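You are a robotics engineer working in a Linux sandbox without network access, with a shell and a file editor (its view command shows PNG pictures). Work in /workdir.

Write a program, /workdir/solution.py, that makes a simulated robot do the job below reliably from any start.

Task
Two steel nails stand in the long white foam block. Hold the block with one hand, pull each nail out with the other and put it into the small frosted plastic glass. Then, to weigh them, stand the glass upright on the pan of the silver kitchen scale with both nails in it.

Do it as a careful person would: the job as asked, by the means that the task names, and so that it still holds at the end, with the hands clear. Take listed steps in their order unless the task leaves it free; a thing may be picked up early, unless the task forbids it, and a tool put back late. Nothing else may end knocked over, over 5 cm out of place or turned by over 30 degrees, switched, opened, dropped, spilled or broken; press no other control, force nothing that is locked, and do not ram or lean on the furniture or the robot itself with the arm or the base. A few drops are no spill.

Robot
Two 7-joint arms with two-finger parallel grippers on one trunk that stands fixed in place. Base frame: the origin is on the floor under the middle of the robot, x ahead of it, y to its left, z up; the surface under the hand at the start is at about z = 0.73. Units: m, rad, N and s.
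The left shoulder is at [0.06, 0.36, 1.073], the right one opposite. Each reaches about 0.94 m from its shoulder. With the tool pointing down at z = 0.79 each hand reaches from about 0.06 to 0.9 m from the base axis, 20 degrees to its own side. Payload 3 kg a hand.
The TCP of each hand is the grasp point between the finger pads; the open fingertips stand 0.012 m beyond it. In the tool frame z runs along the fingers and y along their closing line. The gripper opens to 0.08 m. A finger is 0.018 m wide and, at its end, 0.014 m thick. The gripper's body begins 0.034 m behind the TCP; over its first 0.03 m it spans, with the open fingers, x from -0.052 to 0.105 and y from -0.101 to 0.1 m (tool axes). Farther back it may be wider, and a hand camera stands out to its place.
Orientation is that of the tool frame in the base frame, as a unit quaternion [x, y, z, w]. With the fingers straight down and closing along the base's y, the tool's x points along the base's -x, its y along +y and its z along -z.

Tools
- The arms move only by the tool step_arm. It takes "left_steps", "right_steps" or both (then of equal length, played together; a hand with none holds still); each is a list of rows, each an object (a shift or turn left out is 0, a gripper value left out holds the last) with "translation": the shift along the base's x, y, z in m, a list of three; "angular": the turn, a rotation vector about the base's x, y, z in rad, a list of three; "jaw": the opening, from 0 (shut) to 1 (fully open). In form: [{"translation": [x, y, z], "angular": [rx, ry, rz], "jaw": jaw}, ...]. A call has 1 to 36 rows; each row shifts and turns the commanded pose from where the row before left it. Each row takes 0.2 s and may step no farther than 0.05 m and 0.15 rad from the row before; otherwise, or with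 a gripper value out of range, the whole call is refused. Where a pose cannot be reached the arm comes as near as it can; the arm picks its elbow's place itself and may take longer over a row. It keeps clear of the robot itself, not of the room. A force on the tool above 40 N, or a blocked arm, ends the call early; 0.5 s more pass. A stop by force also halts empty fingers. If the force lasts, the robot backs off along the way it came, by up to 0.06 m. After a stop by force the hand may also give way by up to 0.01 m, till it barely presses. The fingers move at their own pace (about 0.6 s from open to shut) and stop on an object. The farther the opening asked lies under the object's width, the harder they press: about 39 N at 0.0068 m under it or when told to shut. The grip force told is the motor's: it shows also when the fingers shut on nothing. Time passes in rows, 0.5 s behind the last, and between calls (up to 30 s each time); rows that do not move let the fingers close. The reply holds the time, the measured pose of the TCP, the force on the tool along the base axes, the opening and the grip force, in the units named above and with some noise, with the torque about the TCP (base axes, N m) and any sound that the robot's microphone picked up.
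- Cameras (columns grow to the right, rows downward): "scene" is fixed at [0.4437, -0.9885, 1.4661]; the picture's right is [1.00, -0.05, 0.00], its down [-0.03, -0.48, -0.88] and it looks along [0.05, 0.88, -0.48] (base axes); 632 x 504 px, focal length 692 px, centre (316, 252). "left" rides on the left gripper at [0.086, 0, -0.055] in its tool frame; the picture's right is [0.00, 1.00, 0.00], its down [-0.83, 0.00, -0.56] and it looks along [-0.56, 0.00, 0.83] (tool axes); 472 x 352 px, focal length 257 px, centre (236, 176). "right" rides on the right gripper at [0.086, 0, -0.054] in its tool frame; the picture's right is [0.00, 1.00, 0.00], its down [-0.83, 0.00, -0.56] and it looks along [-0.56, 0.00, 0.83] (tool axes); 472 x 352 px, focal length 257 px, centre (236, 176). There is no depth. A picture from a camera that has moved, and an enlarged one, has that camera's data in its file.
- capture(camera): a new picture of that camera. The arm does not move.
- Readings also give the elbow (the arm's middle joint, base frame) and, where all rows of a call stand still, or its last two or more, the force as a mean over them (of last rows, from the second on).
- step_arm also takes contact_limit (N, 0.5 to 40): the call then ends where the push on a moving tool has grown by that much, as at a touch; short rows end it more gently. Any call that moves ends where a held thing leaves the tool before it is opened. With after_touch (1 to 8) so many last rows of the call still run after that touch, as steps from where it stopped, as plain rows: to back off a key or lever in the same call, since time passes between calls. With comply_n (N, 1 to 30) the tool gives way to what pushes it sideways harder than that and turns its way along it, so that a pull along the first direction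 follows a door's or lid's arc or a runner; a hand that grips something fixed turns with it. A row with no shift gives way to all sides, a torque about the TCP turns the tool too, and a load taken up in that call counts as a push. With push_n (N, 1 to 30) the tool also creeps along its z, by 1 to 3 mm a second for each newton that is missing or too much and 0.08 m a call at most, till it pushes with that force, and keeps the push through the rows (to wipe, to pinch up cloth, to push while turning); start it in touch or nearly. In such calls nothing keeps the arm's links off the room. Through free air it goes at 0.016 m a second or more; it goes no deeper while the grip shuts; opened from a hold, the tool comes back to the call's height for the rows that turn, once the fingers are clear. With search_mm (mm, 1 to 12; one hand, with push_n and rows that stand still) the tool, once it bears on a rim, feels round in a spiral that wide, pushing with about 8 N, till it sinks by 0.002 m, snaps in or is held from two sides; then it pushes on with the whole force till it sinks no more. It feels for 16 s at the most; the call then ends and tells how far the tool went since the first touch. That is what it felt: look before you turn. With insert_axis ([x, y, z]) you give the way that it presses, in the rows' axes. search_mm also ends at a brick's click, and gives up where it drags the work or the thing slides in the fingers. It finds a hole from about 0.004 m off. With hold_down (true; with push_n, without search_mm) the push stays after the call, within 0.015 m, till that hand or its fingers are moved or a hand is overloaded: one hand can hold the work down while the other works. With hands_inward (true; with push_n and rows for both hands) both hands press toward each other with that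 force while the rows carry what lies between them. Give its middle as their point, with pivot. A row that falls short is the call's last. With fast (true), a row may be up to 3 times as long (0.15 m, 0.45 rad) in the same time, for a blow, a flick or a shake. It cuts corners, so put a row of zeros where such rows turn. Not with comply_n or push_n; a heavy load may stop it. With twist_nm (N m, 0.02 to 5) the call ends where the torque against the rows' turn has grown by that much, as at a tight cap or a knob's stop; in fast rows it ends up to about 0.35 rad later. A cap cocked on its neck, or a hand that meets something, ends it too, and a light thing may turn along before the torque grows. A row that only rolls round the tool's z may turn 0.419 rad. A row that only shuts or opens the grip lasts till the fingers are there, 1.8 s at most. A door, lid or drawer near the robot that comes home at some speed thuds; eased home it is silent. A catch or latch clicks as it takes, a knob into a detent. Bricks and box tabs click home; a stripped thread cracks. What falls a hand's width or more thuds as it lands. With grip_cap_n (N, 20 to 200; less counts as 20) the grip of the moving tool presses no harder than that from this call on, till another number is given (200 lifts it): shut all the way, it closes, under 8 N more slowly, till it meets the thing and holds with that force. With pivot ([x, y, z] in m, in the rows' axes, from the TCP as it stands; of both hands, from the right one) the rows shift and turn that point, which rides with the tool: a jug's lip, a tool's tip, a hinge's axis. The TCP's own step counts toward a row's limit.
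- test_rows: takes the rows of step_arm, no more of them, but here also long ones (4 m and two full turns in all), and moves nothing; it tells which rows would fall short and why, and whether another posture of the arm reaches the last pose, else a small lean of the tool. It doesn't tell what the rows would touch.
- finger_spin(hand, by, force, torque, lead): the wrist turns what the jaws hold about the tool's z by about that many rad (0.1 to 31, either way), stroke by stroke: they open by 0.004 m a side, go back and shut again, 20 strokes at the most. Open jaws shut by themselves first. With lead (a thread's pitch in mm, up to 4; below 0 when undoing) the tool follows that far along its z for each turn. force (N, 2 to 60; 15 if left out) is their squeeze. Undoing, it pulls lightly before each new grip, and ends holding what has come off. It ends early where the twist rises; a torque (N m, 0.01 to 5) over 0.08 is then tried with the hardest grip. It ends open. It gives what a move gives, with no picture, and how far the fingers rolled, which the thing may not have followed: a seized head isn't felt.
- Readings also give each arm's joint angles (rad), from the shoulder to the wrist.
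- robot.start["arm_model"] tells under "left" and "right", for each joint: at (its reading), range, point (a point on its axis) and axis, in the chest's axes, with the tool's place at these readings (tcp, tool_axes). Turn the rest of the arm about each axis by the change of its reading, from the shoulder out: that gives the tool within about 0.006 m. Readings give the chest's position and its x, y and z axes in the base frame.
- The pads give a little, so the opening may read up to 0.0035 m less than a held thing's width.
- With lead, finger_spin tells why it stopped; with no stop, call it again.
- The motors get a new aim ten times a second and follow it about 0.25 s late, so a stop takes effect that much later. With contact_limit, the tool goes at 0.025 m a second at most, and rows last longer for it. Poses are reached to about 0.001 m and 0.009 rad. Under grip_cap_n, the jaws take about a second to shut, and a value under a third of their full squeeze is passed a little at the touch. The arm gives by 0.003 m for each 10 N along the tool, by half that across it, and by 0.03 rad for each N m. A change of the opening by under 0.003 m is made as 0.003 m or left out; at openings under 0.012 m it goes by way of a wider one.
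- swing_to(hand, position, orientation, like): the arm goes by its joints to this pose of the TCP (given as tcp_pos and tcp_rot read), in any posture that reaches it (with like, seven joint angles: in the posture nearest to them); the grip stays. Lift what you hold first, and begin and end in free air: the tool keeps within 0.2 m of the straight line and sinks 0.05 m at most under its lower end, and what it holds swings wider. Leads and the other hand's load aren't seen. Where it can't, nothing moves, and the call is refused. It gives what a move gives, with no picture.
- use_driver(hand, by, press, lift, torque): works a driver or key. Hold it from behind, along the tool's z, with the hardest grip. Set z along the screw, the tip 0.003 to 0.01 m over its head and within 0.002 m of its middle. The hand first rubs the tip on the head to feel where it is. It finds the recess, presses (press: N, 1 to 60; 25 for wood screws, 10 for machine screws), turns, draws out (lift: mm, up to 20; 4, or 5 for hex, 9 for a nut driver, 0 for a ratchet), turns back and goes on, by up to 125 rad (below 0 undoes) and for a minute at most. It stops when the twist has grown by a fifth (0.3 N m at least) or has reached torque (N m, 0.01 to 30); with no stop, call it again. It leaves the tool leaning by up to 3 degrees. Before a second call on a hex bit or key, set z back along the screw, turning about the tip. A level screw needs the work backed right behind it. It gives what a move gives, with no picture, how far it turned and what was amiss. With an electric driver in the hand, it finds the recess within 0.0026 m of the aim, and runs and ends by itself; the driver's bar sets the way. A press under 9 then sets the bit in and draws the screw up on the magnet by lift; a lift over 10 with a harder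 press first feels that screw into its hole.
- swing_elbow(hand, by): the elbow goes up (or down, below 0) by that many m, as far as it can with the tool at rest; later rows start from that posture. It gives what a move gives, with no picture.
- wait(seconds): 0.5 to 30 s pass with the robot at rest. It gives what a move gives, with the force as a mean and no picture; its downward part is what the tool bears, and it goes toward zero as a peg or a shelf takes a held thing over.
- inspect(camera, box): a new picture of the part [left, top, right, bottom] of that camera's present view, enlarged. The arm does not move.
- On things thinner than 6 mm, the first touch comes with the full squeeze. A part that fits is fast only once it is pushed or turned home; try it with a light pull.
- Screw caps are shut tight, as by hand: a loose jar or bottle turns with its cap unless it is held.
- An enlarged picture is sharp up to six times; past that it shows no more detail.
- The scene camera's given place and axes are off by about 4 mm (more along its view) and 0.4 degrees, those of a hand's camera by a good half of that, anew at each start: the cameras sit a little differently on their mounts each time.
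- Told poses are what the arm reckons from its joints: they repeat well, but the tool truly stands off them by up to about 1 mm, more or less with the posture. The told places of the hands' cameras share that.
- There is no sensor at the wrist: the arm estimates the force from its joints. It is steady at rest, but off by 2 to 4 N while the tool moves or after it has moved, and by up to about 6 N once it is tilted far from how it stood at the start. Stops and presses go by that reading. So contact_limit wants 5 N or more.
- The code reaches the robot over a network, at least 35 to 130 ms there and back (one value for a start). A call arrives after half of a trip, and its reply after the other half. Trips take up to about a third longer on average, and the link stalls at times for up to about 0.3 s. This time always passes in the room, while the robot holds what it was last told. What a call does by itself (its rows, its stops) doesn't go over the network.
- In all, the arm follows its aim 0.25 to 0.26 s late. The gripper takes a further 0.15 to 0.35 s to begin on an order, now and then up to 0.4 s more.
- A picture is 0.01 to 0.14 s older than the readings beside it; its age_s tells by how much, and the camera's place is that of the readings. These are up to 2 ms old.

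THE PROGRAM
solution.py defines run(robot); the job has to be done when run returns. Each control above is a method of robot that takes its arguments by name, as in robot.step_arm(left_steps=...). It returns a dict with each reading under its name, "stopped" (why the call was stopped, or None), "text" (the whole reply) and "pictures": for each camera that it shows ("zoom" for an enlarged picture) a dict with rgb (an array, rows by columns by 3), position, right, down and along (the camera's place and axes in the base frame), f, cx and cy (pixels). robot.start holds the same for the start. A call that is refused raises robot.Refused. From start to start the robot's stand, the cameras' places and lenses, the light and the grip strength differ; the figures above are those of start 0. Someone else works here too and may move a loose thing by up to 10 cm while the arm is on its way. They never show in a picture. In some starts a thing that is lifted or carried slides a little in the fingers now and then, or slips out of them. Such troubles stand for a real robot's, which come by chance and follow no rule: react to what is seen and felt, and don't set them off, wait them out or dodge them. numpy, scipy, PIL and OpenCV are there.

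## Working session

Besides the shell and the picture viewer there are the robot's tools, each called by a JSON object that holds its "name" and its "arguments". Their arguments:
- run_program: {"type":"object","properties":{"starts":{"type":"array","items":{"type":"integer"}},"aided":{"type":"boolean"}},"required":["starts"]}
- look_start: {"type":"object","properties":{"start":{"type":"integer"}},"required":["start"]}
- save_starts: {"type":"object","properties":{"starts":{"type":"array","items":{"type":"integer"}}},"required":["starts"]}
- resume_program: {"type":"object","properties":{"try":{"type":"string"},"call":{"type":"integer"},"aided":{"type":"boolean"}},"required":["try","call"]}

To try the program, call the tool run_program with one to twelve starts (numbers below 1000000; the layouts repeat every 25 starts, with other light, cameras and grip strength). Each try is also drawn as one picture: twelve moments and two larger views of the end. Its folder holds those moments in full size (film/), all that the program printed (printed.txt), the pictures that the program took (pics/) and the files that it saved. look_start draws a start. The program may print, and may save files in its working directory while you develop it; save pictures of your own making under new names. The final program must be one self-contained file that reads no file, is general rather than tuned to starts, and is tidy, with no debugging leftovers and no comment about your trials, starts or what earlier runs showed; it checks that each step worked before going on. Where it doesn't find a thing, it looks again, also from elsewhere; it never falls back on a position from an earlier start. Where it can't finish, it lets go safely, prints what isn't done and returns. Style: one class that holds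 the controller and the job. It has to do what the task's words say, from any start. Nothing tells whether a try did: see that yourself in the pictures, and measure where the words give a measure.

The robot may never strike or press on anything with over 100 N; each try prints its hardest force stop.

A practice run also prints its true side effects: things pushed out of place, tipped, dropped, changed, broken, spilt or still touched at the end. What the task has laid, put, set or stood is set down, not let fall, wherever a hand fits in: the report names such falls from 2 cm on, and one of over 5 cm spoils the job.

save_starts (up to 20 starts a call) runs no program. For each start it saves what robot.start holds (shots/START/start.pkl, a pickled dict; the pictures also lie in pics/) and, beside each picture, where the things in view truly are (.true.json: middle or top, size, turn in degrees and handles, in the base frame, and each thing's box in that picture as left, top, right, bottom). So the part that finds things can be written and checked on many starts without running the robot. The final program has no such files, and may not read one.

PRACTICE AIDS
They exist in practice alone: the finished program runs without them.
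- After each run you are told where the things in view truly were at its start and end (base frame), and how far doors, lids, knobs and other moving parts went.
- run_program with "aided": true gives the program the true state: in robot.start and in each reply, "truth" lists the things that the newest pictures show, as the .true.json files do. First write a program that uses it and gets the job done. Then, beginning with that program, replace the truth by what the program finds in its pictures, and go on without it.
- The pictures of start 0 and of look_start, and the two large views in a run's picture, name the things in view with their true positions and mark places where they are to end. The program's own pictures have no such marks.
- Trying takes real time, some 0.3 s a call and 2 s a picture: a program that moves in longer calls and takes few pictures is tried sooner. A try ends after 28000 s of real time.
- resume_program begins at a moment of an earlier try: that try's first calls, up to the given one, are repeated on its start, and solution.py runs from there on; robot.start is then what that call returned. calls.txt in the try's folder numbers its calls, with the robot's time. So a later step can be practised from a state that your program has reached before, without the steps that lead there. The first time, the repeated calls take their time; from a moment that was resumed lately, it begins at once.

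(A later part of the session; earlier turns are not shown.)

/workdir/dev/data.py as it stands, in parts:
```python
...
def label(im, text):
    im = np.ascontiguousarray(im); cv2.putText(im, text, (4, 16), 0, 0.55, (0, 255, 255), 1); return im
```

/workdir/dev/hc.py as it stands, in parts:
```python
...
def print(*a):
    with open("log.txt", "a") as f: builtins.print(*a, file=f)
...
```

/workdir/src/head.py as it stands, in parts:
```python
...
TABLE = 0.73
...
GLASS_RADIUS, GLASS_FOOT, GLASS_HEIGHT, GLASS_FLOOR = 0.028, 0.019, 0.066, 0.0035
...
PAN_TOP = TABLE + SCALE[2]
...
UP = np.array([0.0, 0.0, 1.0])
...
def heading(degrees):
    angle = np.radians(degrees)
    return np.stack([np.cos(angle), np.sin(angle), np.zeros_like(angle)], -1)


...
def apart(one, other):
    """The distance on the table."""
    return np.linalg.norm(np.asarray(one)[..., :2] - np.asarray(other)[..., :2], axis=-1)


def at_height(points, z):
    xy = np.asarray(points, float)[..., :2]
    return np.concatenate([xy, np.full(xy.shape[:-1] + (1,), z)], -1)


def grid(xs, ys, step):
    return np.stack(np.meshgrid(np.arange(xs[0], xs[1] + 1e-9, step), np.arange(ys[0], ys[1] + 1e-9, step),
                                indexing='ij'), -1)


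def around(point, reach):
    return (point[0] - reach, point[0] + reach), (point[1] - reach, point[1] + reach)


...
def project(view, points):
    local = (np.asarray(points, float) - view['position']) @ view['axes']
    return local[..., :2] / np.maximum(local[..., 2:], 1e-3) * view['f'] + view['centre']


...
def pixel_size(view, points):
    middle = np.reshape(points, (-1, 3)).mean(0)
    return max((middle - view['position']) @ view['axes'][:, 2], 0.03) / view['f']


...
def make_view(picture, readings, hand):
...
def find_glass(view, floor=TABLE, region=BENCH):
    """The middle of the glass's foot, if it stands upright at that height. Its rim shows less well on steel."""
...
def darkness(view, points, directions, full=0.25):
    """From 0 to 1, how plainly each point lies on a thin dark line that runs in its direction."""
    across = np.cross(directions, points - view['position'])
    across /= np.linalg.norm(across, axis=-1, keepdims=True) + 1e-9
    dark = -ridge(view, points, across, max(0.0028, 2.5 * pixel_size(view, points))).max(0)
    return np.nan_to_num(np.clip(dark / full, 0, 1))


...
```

```bash
cd /workdir && sed -n 418,680p src/job.py; cat src/tail.py src/x3.py dev/mk.sh dev/pics.py dev/odd.sh dev/after.sh; cat dev/data.py
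```

```text
    def pull_nail(self):
        """Pull the nearest nail straight up and bring it into the glass."""
        hand, nail = self.puller, laid_on(self.block, self.nails.pop(0))
        if abs(self.pose(hand)[3] - reversed_yaw(hand, nail)) > 45:
            aside = laid_on(self.block, (0, 0.15 * SIDE[hand]))
            self.travel(hand, pose_at(aside, TURNING_AIR, reversed_yaw(hand, nail), 0))
        lowest = min(max(least_lean(hand, nail), least_lean(hand, self.glass) - 10), MOST_LEAN)
        grip = self.roomiest([pose_at(nail, NAIL_GRIP, reversed_yaw(hand, nail, swing), -lean)
                              for lean in range(lowest, MOST_LEAN + 6, 5) for swing in (0, 15, -15)], 0, self.relief())
        if grip is None:
            raise RuntimeError('a nail is out of reach')
        seen = (self.travel(hand, pose_at(nail, FREE_AIR + 0.005, *grip[3:]), jaw=0.036)
                and find_standing_nails(self.look(hand), grid(*around(nail, 0.014), 0.0005)))
        if seen and self.move(hand, pose_at(seen[0], NAIL_GRIP, *grip[3:]), 0.015, contact_limit=10):
            self.heard = ''
            self.close_puller(0)
            self.loosen_nail()
            self.move_to_height(hand, FREE_AIR, 0.01)
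        if self.has_nail():
            self.put_nail_in_glass(grip[4], (NAIL_MIDDLE - NAIL_GRIP) * UP @ tool_axes(grip))
        else:
            self.open_puller(0.036)
            self.nails = []

    def loosen_nail(self):
        """Pull slowly till the nail pops free. If the block comes along instead, hold that tighter."""
        for _ in range(3):
            self.move_to_height(self.puller, NAIL_GRIP + 0.008, 0.002)
            if self.heard.rfind('pop') > self.heard.rfind('snap') or not self.has_nail():
                return
            self.move_to_height(self.puller, NAIL_GRIP + 0.001, 0.004)
            self.jaw(self.holder, max(self.width(self.holder) - 0.0031, 0.7 * BLOCK[1]))

    def pick_up_nail(self):
        """Look for a nail that has fallen on the table and bring it into the glass. Tells whether one was seen."""
        def find(view):
            return find_lying_nail(self.note_bench(view), view['position'], 0.22)

        places = [laid_on(self.block, (0, 0.09 * SIDE[self.puller])), self.glass, self.glass - (0.15, 0, 0),
                  laid_on(self.block, (0, 0.09 * SIDE[self.holder]))]
        nail = self.first_sight(self.puller, find, [bird_pose(self.puller, place) for place in places])
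        if nail is None:
            return False
        grip = self.roomiest_for_either_hand(lambda hand: grips_on_lying_nail(hand, nail), 0.028, self.relief(True), 0)
        if grip is None:
            return self.move_glass_away_from(nail)
        hand = self.puller
        over = self.travel(hand, pose_at(grip, FREE_AIR, *grip[3:]), jaw=0.028)
        seen = find_lying_nail(self.look(hand), nail, 0.08)
        if over and seen is not None and apart(seen, nail) < 0.01:
            self.set_down(grip[2] - 0.003)
            self.close_puller(0)
            self.move_to_height(hand, FREE_AIR, 0.01)
        if self.has_nail():
            self.put_nail_in_glass(grip[4] - 90, (NAIL_END_GRIP * heading(grip[3]) - 0.011 * UP) @ tool_axes(grip))
        else:
            self.open_puller(0.028)
        return True

    def poses_over_glass(self, plumb, middle):
        """Poses to let a nail go. The first tilts one way and the second the other, so that both can be seen."""
        lean = np.clip(plumb + (7 if self.in_glass else -7), -60, -least_lean(self.puller, self.glass))
        z = self.glass[2] + NAIL_RELEASE + (0.008 if lean < -MOST_LEAN else 0)
        for rise in (0, 0.015, 0.028):
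            for swing in SWINGS:
                pose = pose_at(self.glass, z + rise, reversed_yaw(self.puller, self.glass, swing), lean)
                yield shifted(pose, -at_height(tool_axes(pose) @ middle, 0))

    def holder_is_in_the_way(self, pose):
        body = hand_shape(pose[:3], tool_axes(pose), 0)[1]
        return (side_of(self.block, pose) == self.holder
                or gap_between(body, np.vstack(arm_shape(self.readings, self.holder))) < 0)

    def come_down_on_glass(self, pose, pause, jaw=None, **limits):
        """Go to a pose at the glass, looking twice on the way that nothing has moved."""
        hand, offset = self.puller, pose[:2] - self.glass[:2]

        def aim(z):
            return pose_at(self.glass[:2] + offset, z, *pose[3:])

        return (self.travel(hand, aim(FREE_AIR), jaw=jaw) and self.glass_is_still_there()
                and self.move(hand, aim(pose[2] + pause), 0.02) and self.glass_is_still_there()
                and self.move(hand, aim(pose[2]), 0.012, **limits))

    def put_nail_in_glass(self, plumb, middle):
        """Lower the nail till the fingertips are just over the rim, and let it stand. The nail hangs plumb at
        the given lean and has its middle at the given place of the tool frame."""
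        for _ in range(TRIES):
            pose = self.roomiest(self.poses_over_glass(plumb, middle), 0.0125, self.relief())
            if pose is None:
                raise RuntimeError('the glass is out of reach')
            if self.holding and self.holder_is_in_the_way(pose):
                self.release_block()
            if self.come_down_on_glass(pose, 0.024) or not self.has_nail():
                self.open_puller(0.0125)
                self.count_nails_in_glass(self.in_glass + 1)
                return
        raise RuntimeError('a nail could not be brought into the glass')

    def fetch_nail(self):
        """Bring one more nail into the glass, or do what has to be done first."""
        if not self.holding:
            self.park(self.holder)
        if not (self.holding and self.nails):
            self.watch_block()
        if not self.nails:
            self.release_block()
            if not self.pick_up_nail():
                self.wanted = self.in_glass
        elif self.holder_should_pull():
            self.release_block()
            self.swap_hands()
        else:
            if not self.holding:
                self.hold_block()
            if self.holding:
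                self.pull_nail()

    # ------------------------------------------------------------------------------------------- the glass

    def grips_on_glass(self, hand):
        return [pose_at(self.glass, self.glass[2] + GLASS_GRIP + rise, reversed_yaw(hand, self.glass, swing),
                        -least_lean(hand, self.glass))
                for rise in (0, 0.009) for swing in sorted(SWINGS, key=lambda swing: abs(swing + 25))]

    def close_on_glass(self):
        self.close_puller(GLASS[0] + 0.004, GLASS[0] - 0.003)
        return self.has_glass()

    def take_glass(self):
        for _ in range(TRIES):
            grip = self.roomiest_for_either_hand(self.grips_on_glass, OPEN, self.relief())
            if grip is None:
                raise RuntimeError('the glass is out of reach')
            if self.come_down_on_glass(grip, 0.047, jaw=OPEN, contact_limit=8):
                if self.close_on_glass():
                    return
                self.open_puller()
        raise RuntimeError('the glass could not be taken hold of')

    def carry_glass(self, place):
        """Carry the glass over a place, just above whatever is on the way. Tells whether it is there."""
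        hand, here = self.puller, self.pose(self.puller)
        hang = self.taken_at[2] - self.glass[2]
        foot = here[:3] - hang * UP + GLASS_RADIUS * heading(np.arange(0, 360, 20))
        way = np.linspace(0, 1, 60)[:, None, None] * at_height(place[:2] - here[:2], 0)
        z = here[2] + depths(self.relief(), np.vstack([foot, underside(here, GLASS[0])]) + way).max() + 0.012
        return self.move_to_height(hand, z, 0.01) and self.move(hand, pose_at(place, z, *here[3:]), 0.02)

    def put_glass_down(self, hang):
        """Stand the glass where the puller is, unless it has slipped out already, and see how it stands."""
        place = self.pose(self.puller)
        self.glass = at_height(place, self.floor_at(place))
        if self.has_glass():
            self.set_down(self.glass[2] + hang)
        self.open_puller()

    def move_glass_away_from(self, nail):
        """Make room for the hand at a fallen nail. Tells whether the glass was in the way."""
        if apart(self.glass, nail) > 0.17 or not any(apart(place, nail) > 0.18 for place in self.bare_places()):
            return False
        self.take_glass()
        self.carry_glass(next(place for place in self.bare_places() if apart(place, nail) > 0.18))
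        self.put_glass_down(self.taken_at[2] - self.glass[2])
        self.count_nails_in_glass(self.in_glass)
        return True

    def stand_glass_up(self):
        """Grip a tipped glass near its rim, turn it upright in the air and set it down. Tells whether one was seen."""
        def find(view):
            lying = find_lying_glass(view, around(self.glass, 0.2))
            if lying is not None:
                self.glass = at_height(lying, TABLE)
                self.note_bench(view)
            return lying

        def grips(hand):
            place = laid_on(lying, (GLASS_HEIGHT / 2 - GLASS_GRIP, 0))
            return [pose_at(place, TABLE + GLASS_RADIUS, wrist_yaw(hand, place, lying[2]), lean) for lean in (20, 10)]

        lying = self.first_sight(self.puller, find, self.poses_above(self.glass))
        if lying is None:
            return False
        self.release_block()
        grip = self.roomiest_for_either_hand(grips, OPEN, self.relief())
        hand, places = self.puller, self.bare_places()[:8]
        upright = grip is not None and self.roomiest(
            [pose_at(place, TABLE + GLASS_GRIP, reversed_yaw(hand, place, swing), grip[4] - 85)
             for place in places for swing in SWINGS], OPEN, self.relief())
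        if grip is None or upright is None:
            raise RuntimeError('there is no room to stand the tipped glass up')
        if (self.travel(hand, pose_at(grip, FREE_AIR, *grip[3:]), jaw=OPEN)
                and self.move(hand, grip, 0.012, contact_limit=8) and self.close_on_glass()):
            self.travel(hand, pose_at(upright, FREE_AIR, *upright[3:]))
        self.put_glass_down(GLASS_GRIP)
        return True

    def weigh(self):
        """Stand the glass on the pan, then see that it is there with its nails."""
        self.release_block()
        self.locate_scale()
        self.first_sight(self.puller, self.note_bench, self.poses_above(0.85 * self.glass + 0.15 * self.pan()))
        self.take_glass()
        for _ in range(2 * TRIES):
            over_pan = not self.scale_has_moved() and self.carry_glass(self.pan()) and not self.scale_has_moved()
            if over_pan or not self.has_glass():
                break
        else:
            raise RuntimeError('the glass could not be carried to the scale')
        self.put_glass_down(self.taken_at[2] - self.glass[2])
        self.count_nails_in_glass(NAILS)
        self.locate_scale()

    # --------------------------------------------------------------------------------------------- the job

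    def glass_is_on_pan(self):
        return self.scale is not None and self.glass[2] == PAN_TOP and apart(self.glass, self.pan()) < 0.035

    def let_go(self):
        """Put back whatever is still held and lift both hands clear."""
        if self.has_nail() or self.has_glass():
            self.travel(self.puller, pose_at(self.taken_at, FREE_AIR, *self.taken_at[3:]))
            self.set_down(self.taken_at[2])
            self.open_puller(min(self.width(self.puller) + 0.025, OPEN))
        if self.holding:
            self.release_block()
        for hand in SIDE:
            if self.pose(hand)[2] < CLEAR_AIR - 0.02:
                self.move_to_height(hand, CLEAR_AIR, 0.04)

    def do_job(self):
        self.block = self.search_bench('foam block', find_block)
        self.glass = self.search_bench('glass', find_glass)
        for _ in range(ROUNDS):
            if self.in_glass < self.wanted:
                self.fetch_nail()
            elif not self.glass_is_on_pan():
                self.weigh()
            else:
                self.weighed = True
                return

    def work(self):
        for step in (self.do_job, self.let_go):
            try:
                step()
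            except (RuntimeError, self.robot.Refused) as trouble:
                print(f'Stopped: {trouble}.')
        if self.in_glass < NAILS:
            print(f'Not done: {self.in_glass} of {NAILS} nails were seen in the glass.')
        if not self.weighed:
            print('Not done: the glass does not stand on the scale.')
        if self.in_glass == NAILS and self.weighed:
            print('Done: the glass stands on the scale with both nails in it.')


def run(robot):
    NailWeighing(robot).work()


# ==== development logging (not part of the final program) ====
import pickle as _pickle, sys as _sys, traceback as _tb, time as _time
np.set_printoptions(precision=4, suppress=True, linewidth=200)
_rec = []
def _log(*a):
    with open('log.txt', 'a') as f: print(*a, file=f)
def _stack():
    names = [f.name for f in _tb.extract_stack() if f.name in NailWeighing.__dict__ and f.name not in ('work', 'call')]
    return '>'.join(names[-3:])
_call = NailWeighing.call
_known = {}
def _logged(self, control, **a):
    r = _call(self, control, **a); s = self.readings
    for t in r.get('truth', []):
        o = _known.get(t['name'])
        if o and 'centre' in t and t['name'] in ('polystyrene foam block', 'kitchen scale') and apart(o['centre'], t['centre']) > 0.008: _log('   TRUE MOVE', t['name'], o['centre'], t['centre'], t.get('yaw'))
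        _known[t['name']] = t
    if control in ('capture', 'inspect'):
        h = a['camera']
        _rec.append(dict(tag=_stack(), hand=h, pic=r['pictures'][h if control == 'capture' else 'zoom'], read={k: v for k, v in s.items() if k not in ('pictures', 'text')}))
        _log(f'      pic {len(_rec)-1} {h} {_stack()}')
    else:
        h = a.get('hand') or ('left' if 'left_steps' in a else 'right')
        heard = [l for l in r['text'].split('\n') if 'heard' in l]
        p = self.pose(h)
        _log(f"{s['clock']} {h[0]} {_stack()} {p[:3].round(3)} {p[3]:.0f}/{p[4]:.0f} w {s['left_gripper_width']}/{s['right_gripper_width']} g {s['left_grip_force']}/{s['right_grip_force']} F {s[h+'_contact_force']} {(r.get('stopped') or '')[:75]} {heard or ''}")
    return r
NailWeighing.call = _logged
def _wrap(name):
    f = globals()[name]
    def g(*a, **k):
        r = f(*a, **k); _log('        ', name, np.round(r, 4).tolist() if r is not None else None); return r
    globals()[name] = g
for _n in ('find_block', 'find_scale', 'find_glass', 'find_standing_nails', 'count_nails', 'gap_between', 'find_lying_nail', 'find_lying_glass'):
    if _n in globals(): _wrap(_n)
def _wrapm(name):
    f = getattr(NailWeighing, name)
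    def g(self, *a, **k):
        r = f(self, *a, **k)
        if not r: _log('   FALSE', name, *[np.round(x, 3) if isinstance(x, np.ndarray) else x for x in a])
        return r
    setattr(NailWeighing, name, g)
for _n in ('move', 'reaches', 'glass_is_still_there', 'block_is_still_there'):
    if hasattr(NailWeighing, _n): _wrapm(_n)
def _wrapv(name):
    f = getattr(NailWeighing, name)
    def g(self, *a, **k):
        r = f(self, *a, **k); _log('        ', name, (r if isinstance(r, (bool, np.bool_)) else np.round(r, 3).tolist()) if r is not None else None); return r
    setattr(NailWeighing, name, g)
for _n in ('roomiest', 'scale_has_moved'): _wrapv(_n)
_run = run
def run(robot):
    try: _run(robot)
    except Exception: _log(_tb.format_exc()); print(_tb.format_exc()[-300:])
    _pickle.dump(_rec, open('rec.pkl', 'wb'))

# self-inflicted faults: the hand itself lets a nail or the glass go on its way
MODE = MODE_HERE
def _truth(c, tag):
    _log('TRUTH', tag, [(t['name'][:7], t['centre'], t.get('tilt'), t.get('yaw')) for t in c.readings.get('truth', []) if t['name'] in ('steel nail', 'frosted plastic glass')])
def run(robot):
    c = NailWeighing(robot)
    rng = np.random.default_rng(int(robot.start['left_tcp_pos'][0]*1e4) + int(robot.start['right_tcp_pos'][1]*-1e5))
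    state = dict(nail=int(rng.integers(0, 2)) if 'nail' in MODE else -1, glass='glass' in MODE, n=0)
    put, carry = c.put_nail_in_glass, c.carry_glass
    def put2(plumb, middle):
        if state['n'] == state['nail']:
            goal = c.roomiest(c.poses_over_glass(plumb, middle), 0.0125, c.relief()); goal[2] = FREE_AIR
            f = rng.choice([0.1, 0.3, 0.5, 0.7]); here = c.pose(c.puller)
            rows = c.rows(c.puller, [goal], 0.02); k = max(0, int(f*len(rows))-2); rows[k]['jaw'] = 0.15
            c.call('step_arm', **{c.puller + '_steps': rows}); _log('INJECT nail', f)
        state['n'] += 1
        return put(plumb, middle)
    def carry2(place):
        if state['glass'] and place[2] > TABLE:
            state['glass'] = False; z = 0.813 if 'low' in MODE else rng.choice([0.813, 0.84, 0.86])
            c.move_to_height(c.puller, z); here = c.pose(c.puller)
            rows = c.rows(c.puller, [pose_at(place, z, *here[3:])], 0.02); k = rng.integers(2, 9); rows[k]['jaw'] = 0.8
            c.call('step_arm', **{c.puller + '_steps': rows[:k+6]}); _log('INJECT glass', z, k)
            return False
        return carry(place)
    c.put_nail_in_glass, c.carry_glass = put2, carry2
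    try: c.work()
    except Exception: _log(_tb.format_exc()); print(_tb.format_exc()[-300:])
    _pickle.dump(_rec, open('rec.pkl', 'wb'))
cd /workdir; sed "s/MODE_HERE/'$2'/" src/$1.py > /tmp/x.py; sh build.sh /tmp/x.py
import sys,pickle,glob; sys.path.insert(0,'/workdir/dev')
from data import sheet,label
# usage: pics.py cols scale run:i,j,k ...
ims=[]
for a in sys.argv[3:]:
    run,idx=a.split(':'); R=pickle.load(open(glob.glob(f'/workdir/runs/{run}/rec.pkl')[0],'rb'))
    for i in (range(len(R)) if idx=='' else map(int,idx.split(','))): ims.append(label(R[i]['pic']['rgb'].copy(),f"{run[-7:]} {i} t{R[i]['read']['clock']}"))
sheet(ims,int(sys.argv[1]),scale=float(sys.argv[2]))
for d in /workdir/runs/$1*; do echo "== $(basename $d) t=$(grep -E '^[0-9]' $d/log.txt | tail -1 | cut -d' ' -f1) counts $(grep '   count_nails' $d/log.txt | awk '{printf "%s",$2}') tight $(grep -c 'loosen_nail>jaw' $d/log.txt) carry $(grep carry_glass\>move $d/log.txt | tail -1 | grep -o '\[[^]]*\]' | head -1) gaps $(grep gap_between $d/log.txt | awk '{printf "%s ",$2}')"; grep -E "FALSE|None|left the tool|thud|Trace|Error|force on|blocked|moved True|>grips|TRUE MOVE" $d/log.txt | grep -v "set_down" | grep -v -E "FALSE move (right|left) \[.* 0.(798|807) .* 0.003$" | grep -v -E "hold_block>jaw|find_block None" | cut -c1-${2:-150} | sort | uniq -c; done
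# after.sh run_start pattern lines
sed -n "/$2/,\$p" /workdir/runs/$1/log.txt | grep -v -E "find_block None|      pic |watch_block" | sed -E 's/ w ([0-9.]+)\/([0-9.]+) g ([0-9.]+)\/([0-9.]+)/ w\2 g\4/; s/stopped in row [0-9]+ \((right|left) hand\)/STOP/; s/the force on the tool changed.*/contact/; s/  +/ /g; s/[a-z_]+>([a-z_]+>[a-z_]+ )/\1/' | cut -c1-135 | head -$3
import pickle, glob, json, numpy as np, cv2
def runs(pattern='01[25]_*'):
    for f in sorted(glob.glob(f'/workdir/runs/{pattern}/rec.pkl')):
        s = f.split('/')[-2]
        known = {}
        for r in pickle.load(open(f, 'rb')):
            r['run'] = s; r['nails'] = [t for t in r['read']['truth'] if t['name'] == 'steel nail']
            for t in r['read']['truth']: known[t['name']] = t
            r['known'] = dict(known)
            yield r
def starts():
    for s in range(25):
        d = pickle.load(open(f'/workdir/shots/{s}/start.pkl', 'rb'))
        known = {}
        for c in ('scene', 'left', 'right'):
            for t in json.load(open(f'/workdir/shots/{s}/pics/000_{c}.true.json'))['things']: known[t['name']] = t
        for h in ('left', 'right'):
            yield dict(run=f's{s}', tag='start', hand=h, pic=d['pictures'][h], read=d, known=known)
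def sheet(ims, cols, out='/workdir/view/m.png', scale=1.0):
    ims = [cv2.resize(i, (472, 352)) if i.shape[:2] != (352, 472) else i for i in ims]
    ims = [cv2.cvtColor(i, cv2.COLOR_GRAY2RGB) if i.ndim == 2 else i for i in ims]
    while len(ims) % cols: ims.append(ims[0]*0)
    M = np.vstack([np.hstack(ims[i:i+cols]) for i in range(0, len(ims), cols)])
    cv2.imwrite(out, cv2.resize(M, None, fx=scale, fy=scale, interpolation=cv2.INTER_AREA)[:, :, ::-1])
def label(im, text):
    im = np.ascontiguousarray(im); cv2.putText(im, text, (4, 16), 0, 0.55, (0, 255, 255), 1); return im
```

```bash
cd /workdir && ls runs | tr '\n' ' ' | tail -c 1500; ls dev; cat > dev/t14.py <<'EOF'
import sys, pickle, glob; sys.path.insert(0,'/workdir/dev')
exec(open('/workdir/src/head.py').read())
from data import sheet,label
def lines(view, glass, full=0.12):
    tips = grid(*around(glass, GLASS_FOOT), 0.002).reshape(-1, 2)
    tips = at_height(tips[apart(tips, glass) < GLASS_FOOT - 0.002], glass[2] + GLASS_FLOOR)
    heads = glass + GLASS_HEIGHT * UP + (GLASS_RADIUS - 0.003) * heading(np.arange(0, 360, 3.0))
    lines = (heads[None] - tips[:, None]).reshape(-1, 1, 3)
    points = np.repeat(tips, len(heads), 0)[:, None] + np.linspace(0.12, 0.88, 20)[:, None] * lines
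    seen_at = project(view, points) * pixel_size(view, points)
    length = apart(seen_at[:, 0], seen_at[:, -1])
    raw = darkness(view, points, lines, 1.0) * (length[:, None] > 0.012)
    dark = np.clip(raw/full,0,1)
    out=[]
    for count in range(3):
        shown = dark.mean(1)
        best = (shown + 5 * length * (shown > 0.6)).argmax()
        out.append((round(float(shown[best]),2), round(float(np.median(raw[best])),2), project(view, points[best][[0,-1]])))
        start, run = seen_at[best, 0], seen_at[best, -1] - seen_at[best, 0]
        share = np.clip((seen_at - start) @ run / (run @ run), 0, 1.3)
        dark[apart(seen_at, start + share[..., None] * run) < 0.004] = 0
    return out
ims=[]
for pat in sys.argv[1:]:
  for f in sorted(glob.glob(f'/workdir/runs/{pat}*/rec.pkl')):
    R=pickle.load(open(f,'rb'))
    for i,r in enumerate(R):
        if 'magnify' not in r['tag']: continue
        v=make_view(r['pic'],r['read'],r['hand'])
        c=v['position']+v['axes'][:,2]*0.2
        gl=None
        for fl in (TABLE,PAN_TOP):
            # floor from camera height
            if abs(v['position'][2]-(fl+GLASS_HEIGHT+0.2))<0.007: gl=find_glass(v,fl,around(c,0.08))
        if gl is None: print(f.split('/')[-2],i,'no glass',v['position'][2]); continue
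        o=lines(v,gl); print(f.split('/')[-2],i,gl[2],[(a,b) for a,b,_ in o])
        im=r['pic']['rgb'].copy()
        ims.append(label(im,f"{f.split('/')[-2][-9:]} {i}"))
pickle.dump(ims,open('/tmp/ims.pkl','wb'))
EOF
python3 dev/t14.py 016 017 021 022
```

```text
003_start0 004_start0 005_start4 006_start4 007_start4 008_start0 008_start1 008_start2 008_start3 008_start5 008_start6 009_start10 009_start11 009_start12 009_start7 009_start8 009_start9 010_start8 011_start108 011_start203 012_start108 013_start108 013_start11 013_start305 014_start108 014_start11 015_start1001 015_start10012 015_start2002 015_start3003 015_start4004 015_start5005 015_start6006 015_start7007 015_start8009 015_start9010 016_start13 017_start14 017_start15 017_start16 017_start17 017_start18 017_start19 017_start20 017_start21 017_start22 017_start23 017_start24 017_start25 018_start18 018_start22 018_start25 019_start14 019_start18 019_start25 020_start0 020_start1 020_start2 020_start3 020_start4 020_start5 020_start6 020_start7 021_start26 021_start27 021_start28 022_start0 022_start1 022_start2 after.sh
base.py
c1.py
c2.py
data.py
e1.py
e2.py
e3.py
e4.py
e5.py
e6.py
e7.py
e8.py
fmt.sh
h6.py
hc.py
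last.sh
mk.sh
mont.py
odd.sh
pics.py
t0.py
t1.py
t10.py
t11.py
t12.py
t13.py
t14.py
t15.py
t2.py
t3.py
t4.py
t5.py
t6.py
t7.py
t8.py
t9.py
v0.py
v1.py
016_start13 11 0.73 [(1.0, 0.91), (0.12, 0.01), (0.11, 0.0)]
016_start13 17 0.73 [(1.0, 0.99), (1.0, 0.89), (0.13, 0.01)]
016_start13 31 0.748 [(1.0, 0.78), (1.0, 0.62), (0.23, 0.04)]
017_start14 10 0.73 [(1.0, 0.88), (0.1, 0.0), (0.08, 0.0)]
017_start14 16 0.73 [(1.0, 0.98), (1.0, 1.0), (0.08, 0.0)]
017_start14 26 0.748 [(1.0, 0.77), (1.0, 0.73), (0.3, 0.04)]
017_start15 10 0.73 [(1.0, 0.74), (0.11, 0.01), (0.1, 0.0)]
017_start15 16 0.73 [(1.0, 0.91), (1.0, 1.0), (0.1, 0.0)]
017_start15 26 0.748 [(1.0, 0.91), (1.0, 0.72), (0.33, 0.04)]
017_start16 10 0.73 [(1.0, 0.92), (0.16, 0.01), (0.14, 0.0)]
017_start16 16 0.73 [(1.0, 0.97), (1.0, 0.97), (0.15, 0.01)]
017_start16 26 0.748 [(1.0, 0.77), (1.0, 0.92), (0.23, 0.02)]
017_start17 10 0.73 [(1.0, 1.0), (0.11, 0.0), (0.11, 0.0)]
017_start17 16 0.73 [(1.0, 1.0), (1.0, 0.81), (0.11, 0.0)]
017_start17 26 0.748 [(1.0, 0.83), (1.0, 0.86), (0.32, 0.04)]
017_start18 10 0.73 [(1.0, 0.91), (0.12, 0.0), (0.12, 0.01)]
017_start18 16 0.73 [(1.0, 1.0), (1.0, 0.91), (0.12, 0.01)]
017_start18 26 0.748 [(1.0, 0.85), (1.0, 0.59), (0.2, 0.02)]
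017_start19 10 0.73 [(1.0, 0.94), (0.09, 0.0), (0.09, 0.0)]
017_start19 16 0.73 [(1.0, 0.84), (1.0, 0.72), (0.09, 0.0)]
017_start19 26 0.748 [(1.0, 0.59), (1.0, 0.7), (0.24, 0.03)]
017_start20 10 0.73 [(1.0, 0.82), (0.09, 0.0), (0.08, 0.0)]
017_start20 16 0.73 [(1.0, 0.86), (1.0, 0.94), (0.08, 0.0)]
017_start20 26 0.748 [(1.0, 0.58), (1.0, 0.45), (0.21, 0.02)]
017_start21 11 0.73 [(1.0, 0.92), (0.12, 0.0), (0.1, 0.01)]
017_start21 17 0.73 [(1.0, 1.0), (1.0, 0.95), (0.11, 0.0)]
017_start21 27 0.748 [(1.0, 0.7), (1.0, 0.61), (0.24, 0.03)]
017_start22 10 0.73 [(1.0, 0.92), (0.1, 0.0), (0.1, 0.0)]
017_start22 16 0.73 [(1.0, 0.98), (1.0, 0.97), (0.1, 0.0)]
017_start22 26 0.748 [(1.0, 0.79), (1.0, 0.77), (0.3, 0.04)]
017_start23 10 0.73 [(1.0, 0.87), (0.13, 0.01), (0.12, 0.0)]
017_start23 16 0.73 [(1.0, 0.66), (1.0, 0.98), (0.1, 0.0)]
017_start23 26 0.748 [(1.0, 0.61), (1.0, 0.84), (0.28, 0.03)]
017_start24 10 0.73 [(1.0, 0.89), (0.16, 0.01), (0.13, 0.0)]
017_start24 16 0.73 [(1.0, 0.86), (1.0, 0.96), (0.13, 0.0)]
017_start24 26 0.748 [(1.0, 0.79), (1.0, 0.73), (0.29, 0.03)]
017_start25 10 0.73 [(1.0, 0.64), (0.11, 0.0), (0.09, 0.0)]
017_start25 16 0.73 [(1.0, 1.0), (1.0, 1.0), (0.1, 0.0)]
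017_start25 26 0.748 [(1.0, 0.58), (1.0, 0.81), (0.21, 0.02)]
021_start26 10 0.73 [(1.0, 0.85), (0.1, 0.0), (0.1, 0.0)]
021_start26 16 0.73 [(1.0, 0.92), (1.0, 0.98), (0.1, 0.0)]
021_start26 25 0.748 [(1.0, 0.67), (1.0, 0.85), (0.22, 0.02)]
021_start27 10 0.73 [(1.0, 0.97), (0.14, 0.0), (0.12, 0.0)]
021_start27 16 0.73 [(1.0, 1.0), (1.0, 0.95), (0.12, 0.0)]
021_start27 25 0.748 [(1.0, 0.87), (1.0, 0.73), (0.31, 0.04)]
021_start28 10 0.73 [(1.0, 0.92), (0.1, 0.0), (0.1, 0.01)]
021_start28 16 0.73 [(1.0, 1.0), (1.0, 0.78), (0.12, 0.0)]
021_start28 25 0.748 [(1.0, 0.83), (1.0, 0.64), (0.28, 0.02)]
022_start0 10 0.73 [(1.0, 0.83), (0.14, 0.01), (0.11, 0.01)]
022_start0 16 0.73 [(1.0, 0.92), (0.1, 0.0), (0.1, 0.0)]
022_start0 19 0.73 [(1.0, 0.56), (0.15, 0.02), (0.11, 0.0)]
022_start0 22 0.73 [(1.0, 0.81), (0.18, 0.02), (0.12, 0.01)]
022_start0 36 0.748 [(1.0, 0.67), (0.3, 0.02), (0.1, 0.01)]
022_start0 39 0.748 [(1.0, 0.89), (0.63, 0.08), (0.17, 0.0)]
022_start1 10 0.73 [(0.22, 0.03), (0.1, 0.0), (0.1, 0.0)]
022_start1 13 0.73 [(0.12, 0.0), (0.11, 0.0), (0.08, 0.0)]
022_start1 16 0.73 [(0.13, 0.0), (0.13, 0.0), (0.09, 0.0)]
022_start1 22 0.73 [(1.0, 0.9), (0.09, 0.0), (0.09, 0.0)]
022_start1 32 0.73 [(1.0, 0.89), (0.1, 0.0), (0.09, 0.0)]
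022_start2 10 0.73 [(0.22, 0.03), (0.12, 0.0), (0.1, 0.0)]
022_start2 13 0.73 [(0.12, 0.0), (0.11, 0.0), (0.1, 0.0)]
022_start2 16 0.73 [(0.11, 0.01), (0.1, 0.0), (0.1, 0.0)]
022_start2 22 0.73 [(1.0, 0.95), (0.12, 0.0), (0.12, 0.0)]
022_start2 42 0.748 [(1.0, 0.76), (0.24, 0.02), (0.09, 0.0)]
022_start2 47 0.748 [(1.0, 0.98), (0.61, 0.09), (0.23, 0.0)]
022_start2 50 0.748 [(1.0, 0.62), (0.1, 0.0), (0.1, 0.0)]
```

```bash
cd /workdir && python3 - <<'EOF'
import pickle,glob
for f in sorted(glob.glob('runs/02[02]_*/rec.pkl')):
    R=pickle.load(open(f,'rb')); last={}
    s=set()
    for r in R:
        for t in r['read'].get('truth',[]):
            if t['name']=='steel nail' and t['centre'][2]<0.74 or t['name']=='steel nail' and abs(t['centre'][2]-0.825)<0.004: s.add(tuple(round(x,2) for x in t['centre'])+(t.get('yaw'),))
            last[t['name']]=t
    print(f.split('/')[1], sorted(s)[:3], 'block', last['polystyrene foam block']['centre'], 'glass', last['frosted plastic glass']['centre'])
EOF
grep -h INJECT runs/020*/log.txt runs/022*/log.txt | tr '\n' ';'; grep -n -B1 "find_lying_nail \[" runs/022_start*/log.txt | cut -c1-150
```

```text
020_start0 [(0.62, -0.02, 0.73, 83.0), (0.8, 0.01, 0.73, -162.0)] block [0.751, 0.102, 0.776] glass [0.606, -0.021, 0.756]
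020_start1 [(0.73, -0.07, 0.73, 86.0), (0.78, -0.01, 0.73, -59.0)] block [0.75, 0.048, 0.776] glass [0.615, -0.097, 0.756]
020_start2 [(0.82, 0.08, 0.73, -103.0)] block [0.75, 0.15, 0.776] glass [0.58, 0.035, 0.763]
020_start3 [(0.64, -0.01, 0.73, -93.0), (0.81, 0.0, 0.73, 33.0)] block [0.751, 0.104, 0.776] glass [0.61, -0.012, 0.756]
020_start4 [(0.81, -0.05, 0.73, -144.0)] block [0.751, 0.051, 0.776] glass [0.731, -0.093, 0.763]
020_start5 [(0.73, 0.11, 0.73, 82.0)] block [0.751, 0.151, 0.776] glass [0.537, 0.044, 0.781]
020_start6 [(0.77, 0.02, 0.73, 163.0)] block [0.75, 0.101, 0.776] glass [0.73, -0.044, 0.763]
020_start7 [] block [0.751, 0.053, 0.776] glass [0.645, -0.074, 0.763]
022_start0 [(0.8, 0.06, 0.73, -65.0)] block [0.751, 0.102, 0.776] glass [0.41, 0.022, 0.781]
022_start1 [(0.7, -0.02, 0.73, 173.0)] block [0.751, 0.047, 0.776] glass [0.779, -0.19, 0.763]
022_start2 [(0.67, -0.01, 0.73, -42.0)] block [0.752, 0.154, 0.776] glass [0.408, 0.066, 0.781]
INJECT nail 0.1;INJECT nail 0.1;INJECT nail 0.7;runs/022_start0/log.txt-110-         find_glass [0.75, -0.046, 0.73]
runs/022_start0/log.txt:111:         find_lying_nail [0.5383, -0.0284, -81.0]
--
runs/022_start1/log.txt-111-         find_glass [0.75, -0.099, 0.73]
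runs/022_start1/log.txt:112:         find_lying_nail [0.7005, -0.0192, 81.0]
--
runs/022_start1/log.txt-162-         find_glass [0.7804, -0.1893, 0.73]
runs/022_start1/log.txt:163:         find_lying_nail [0.7009, -0.0176, 81.0]
--
runs/022_start1/log.txt-167-      pic 38 right fetch_nail>pick_up_nail>look
runs/022_start1/log.txt:168:         find_lying_nail [0.6989, -0.0223, 78.0]
--
runs/022_start2/log.txt-111-         find_glass [0.761, -0.098, 0.73]
runs/022_start2/log.txt:112:         find_lying_nail [0.6702, -0.0118, 51.0]
--
runs/022_start2/log.txt-116-      pic 28 right fetch_nail>pick_up_nail>look
runs/022_start2/log.txt:117:         find_lying_nail [0.6693, -0.0098, 51.0]
--
runs/022_start2/log.txt-146-         find_glass [0.7615, -0.0985, 0.73]
runs/022_start2/log.txt:147:         find_lying_nail [0.5352, 0.0327, -84.0]
```

```bash
cd /workdir && grep -n "pic" runs/022_start0/log.txt | sed -n 22,30p; grep -n "pic 3[0-5]" runs/022_start2/log.txt; python3 dev/pics.py 2 1.3 022_start0:26 022_start2:27,33,28; cat dev/t13.py
```

```text
86:      pic 21 right put_nail_in_glass>count_nails_in_glass>look
87:      pic 22 right put_nail_in_glass>count_nails_in_glass>magnify
92:      pic 23 right watch_block>first_sight>look
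95:      pic 24 right watch_block>first_sight>look
98:      pic 25 right watch_block>first_sight>look
101:      pic 26 right watch_block>first_sight>look
108:      pic 27 right pick_up_nail>first_sight>look
116:      pic 28 left watch_scale>first_sight>look
119:      pic 29 right weigh>first_sight>look
132:      pic 30 right watch_block>first_sight>look
136:      pic 31 right watch_block>first_sight>look
140:      pic 32 right watch_block>first_sight>look
144:      pic 33 right pick_up_nail>first_sight>look
152:      pic 34 left watch_scale>first_sight>look
155:      pic 35 right weigh>first_sight>look
import sys,time; sys.path.insert(0,'dev'); sys.path.insert(0,'src')
from data import *
from head import *
np.set_printoptions(precision=3,suppress=True,linewidth=200)
ims=[]
for r in runs('020_start[0-7]'):
    if r['tag'] in ('nail','glass') and r['pic']['along'][2]<-0.99:
        v=make_view(r['pic'],r['read'],r['hand'])
        G=r['known']['frosted plastic glass']; g=np.array(G['centre'])
        allnails=r['nails']+(allnails if r['tag']=='glass' else [])
        n=find_lying_nail(v,v['position'],0.25); lg=find_lying_glass(v,around(v['position'],0.25))
        e=None if n is None else [(np.round(1000*(n[:2]-x['centre'][:2])).astype(int),wrap(n[2]-x['yaw']-90,180)) for x in allnails if x['tilt']>80 and apart(n,x['centre'])<0.02] or ('FALSE',n)
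        print(r['run'][-1:],r['tag'],f"h{v['position'][2]-TABLE:.2f}",'nail',e,'| lying',None if lg is None else (np.round(1000*(lg[:2]-g[:2])),lg[2]),G['tilt'],G['yaw'], '| up',find_glass(v) is not None, 'blk',find_block(v) is not None,'scale',find_scale(v))
        if v['position'][2]>1.1 and r['tag']=='glass': ims.append(label(cv2.cvtColor(find_clutter(v).astype(np.uint8)*255,cv2.COLOR_GRAY2RGB),r['run']))
sheet(ims,4,scale=0.7)
```

View /workdir/view/m.png

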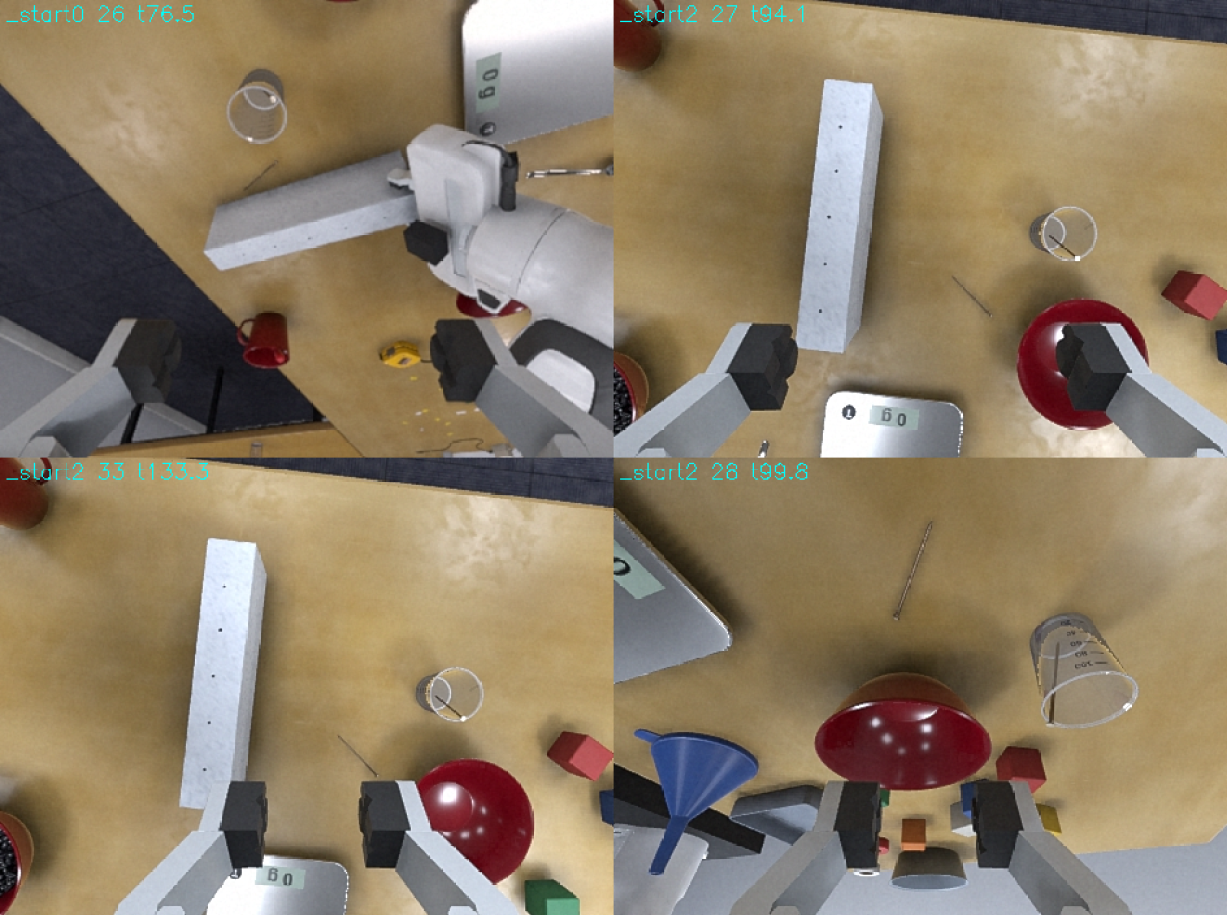

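```bash
cd /workdir && sed -n 113,131p runs/022_start2/log.txt | cut -c1-260; sed -n 163,185p runs/022_start1/log.txt | cut -c1-220; grep -n "" runs/022_start2/calls.txt | sed -n '1,3p'; ls runs/022_start2 runs/022_start2/film | head -40
```

```text
         roomiest [0.685, 0.008, 0.745, 251.0, 15.0]
98.7 r pick_up_nail>travel>move [0.685 0.007 0.951] 251/15 w 0.0801/0.0276 g 0.0/0.1 F [-0.6, 0.5, 0.3]  
99.8 r pick_up_nail>travel>move [0.685 0.009 0.9  ] 251/15 w 0.0801/0.0276 g 0.0/0.0 F [0.6, 0.6, 0.7]  
      pic 28 right fetch_nail>pick_up_nail>look
         find_lying_nail [0.6693, -0.0098, 51.0]
105.9 r set_down>move_to_height>move [0.685 0.009 0.784] 251/14 w 0.0801/0.0276 g 0.0/0.1 F [-0.7, -0.3, -0.5] stopped in row 13 (right hand): the force on the tool changed by as much as 
   FALSE move right [  0.685   0.009   0.772 250.881  14.985] 0.01
107.1 r set_down>move_to_height>move [0.685 0.008 0.783] 251/15 w 0.0801/0.0276 g 0.0/0.1 F [-0.4, 0.2, -0.2] stopped in row 3 (right hand): the force on the tool changed by as much as  
   FALSE move right [  0.685   0.009   0.739 251.011  14.356] 0.003
108.9 r pick_up_nail>close_puller>jaw [0.685 0.008 0.783] 251/15 w 0.0801/0.0 g 0.1/19.4 F [-0.3, 0.5, 0.0]  
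112.0 r pick_up_nail>move_to_height>move [0.684 0.008 0.9  ] 251/15 w 0.0801/0.0 g 0.0/19.5 F [-0.4, 0.0, 0.2]  
113.6 r pick_up_nail>open_puller>jaw [0.684 0.008 0.9  ] 251/15 w 0.0801/0.0279 g 0.1/0.0 F [-0.5, 0.0, 0.1]  
114.5 r open_puller>move_to_height>move [0.684 0.008 0.9  ] 251/15 w 0.0801/0.0279 g 0.1/0.0 F [-0.6, 0.0, 0.1]  
115.8 r travel>move_to_height>move [0.685 0.008 0.95 ] 251/15 w 0.0801/0.0279 g 0.0/0.1 F [0.4, -0.1, 0.4]  
121.1 r first_sight>travel>move [0.728 0.037 0.987] 80/10 w 0.0801/0.0279 g 0.1/0.0 F [-0.7, 1.2, -0.4]  
      pic 29 right watch_block>first_sight>look
         find_block [0.7511, 0.1541, 0.6466]
         find_standing_nails []
123.0 r first_sight>travel>move [0.678 0.026 1.014] 60/10 w 0.0801/0.0279 g 0.1/0.0 F [1.1, 0.0, 0.6]  
         find_lying_nail [0.7009, -0.0176, 81.0]
         roomiest [0.697, -0.042, 0.745, 81.0, 15.0]
133.1 r pick_up_nail>travel>move [ 0.697 -0.042  0.951] 80/15 w 0.08/0.0279 g 0.0/0.0 F [-1.9, 0.4, -0.1]  
134.2 r pick_up_nail>travel>move [ 0.698 -0.042  0.899] 81/15 w 0.08/0.0279 g 0.1/0.1 F [-1.1, -0.4, -1.1]  
      pic 38 right fetch_nail>pick_up_nail>look
         find_lying_nail [0.6989, -0.0223, 78.0]
140.1 r set_down>move_to_height>move [ 0.698 -0.042  0.772] 81/15 w 0.08/0.0279 g 0.0/0.1 F [-0.2, -0.4, 1.0]  
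143.2 r set_down>move_to_height>move [ 0.697 -0.042  0.744] 81/15 w 0.08/0.0279 g 0.1/0.2 F [-1.0, 1.6, 0.2] stopped in row 12 (right hand): the force on the tool changed by as much as 
   FALSE move right [ 0.698 -0.042  0.739 81.157 15.081] 0.003
144.9 r pick_up_nail>close_puller>jaw [ 0.697 -0.042  0.744] 81/15 w 0.08/0.0011 g 0.0/39.7 F [0.2, 2.6, 0.4]  
148.7 r pick_up_nail>move_to_height>move [ 0.697 -0.042  0.9  ] 81/15 w 0.08/0.0011 g 0.1/39.7 F [-1.5, 0.2, -2.5]  
         roomiest [0.776, -0.19, 0.819, 193.33, -60.0]
149.9 r travel>move_to_height>move [ 0.698 -0.042  0.95 ] 81/15 w 0.08/0.0011 g 0.0/39.8 F [-0.1, 1.0, -1.5]  
155.2 r come_down_on_glass>travel>move [ 0.775 -0.19   0.95 ] 193/-60 w 0.08/0.0011 g 0.0/40.4 F [-1.5, -0.4, -0.6]  
156.9 r come_down_on_glass>travel>move [ 0.775 -0.192  0.9  ] 193/-60 w 0.08/0.0011 g 0.1/40.4 F [-0.8, 0.5, -0.9]  
      pic 39 right glass_is_still_there>first_sight>look
         find_block None
         find_glass None
         find_glass None
159.6 r first_sight>travel>move [ 0.74  -0.18   1.066] 168/-34 w 0.08/0.0011 g 0.2/39.8 F [-1.2, 0.3, 0.1]  
      pic 40 right glass_is_still_there>first_sight>look
         find_block [0.7523, 0.0489, -0.9166]
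         find_glass [0.7804, -0.1898, 0.73]
1:1 1.0 s step_arm
2:2 1.1 s test_rows
3:3 2.4 s step_arm
runs/022_start2:
calls.txt
film
film.png
log.txt
pics
printed.txt
rec.pkl
solution.py

runs/022_start2/film:
00_0s.png
01_13s.png
02_34s.png
03_45s.png
04_56s.png
05_76s.png
06_90s.png
07_112s.png
08_129s.png
09_146s.png
10_172s.png
11_187s.png
```

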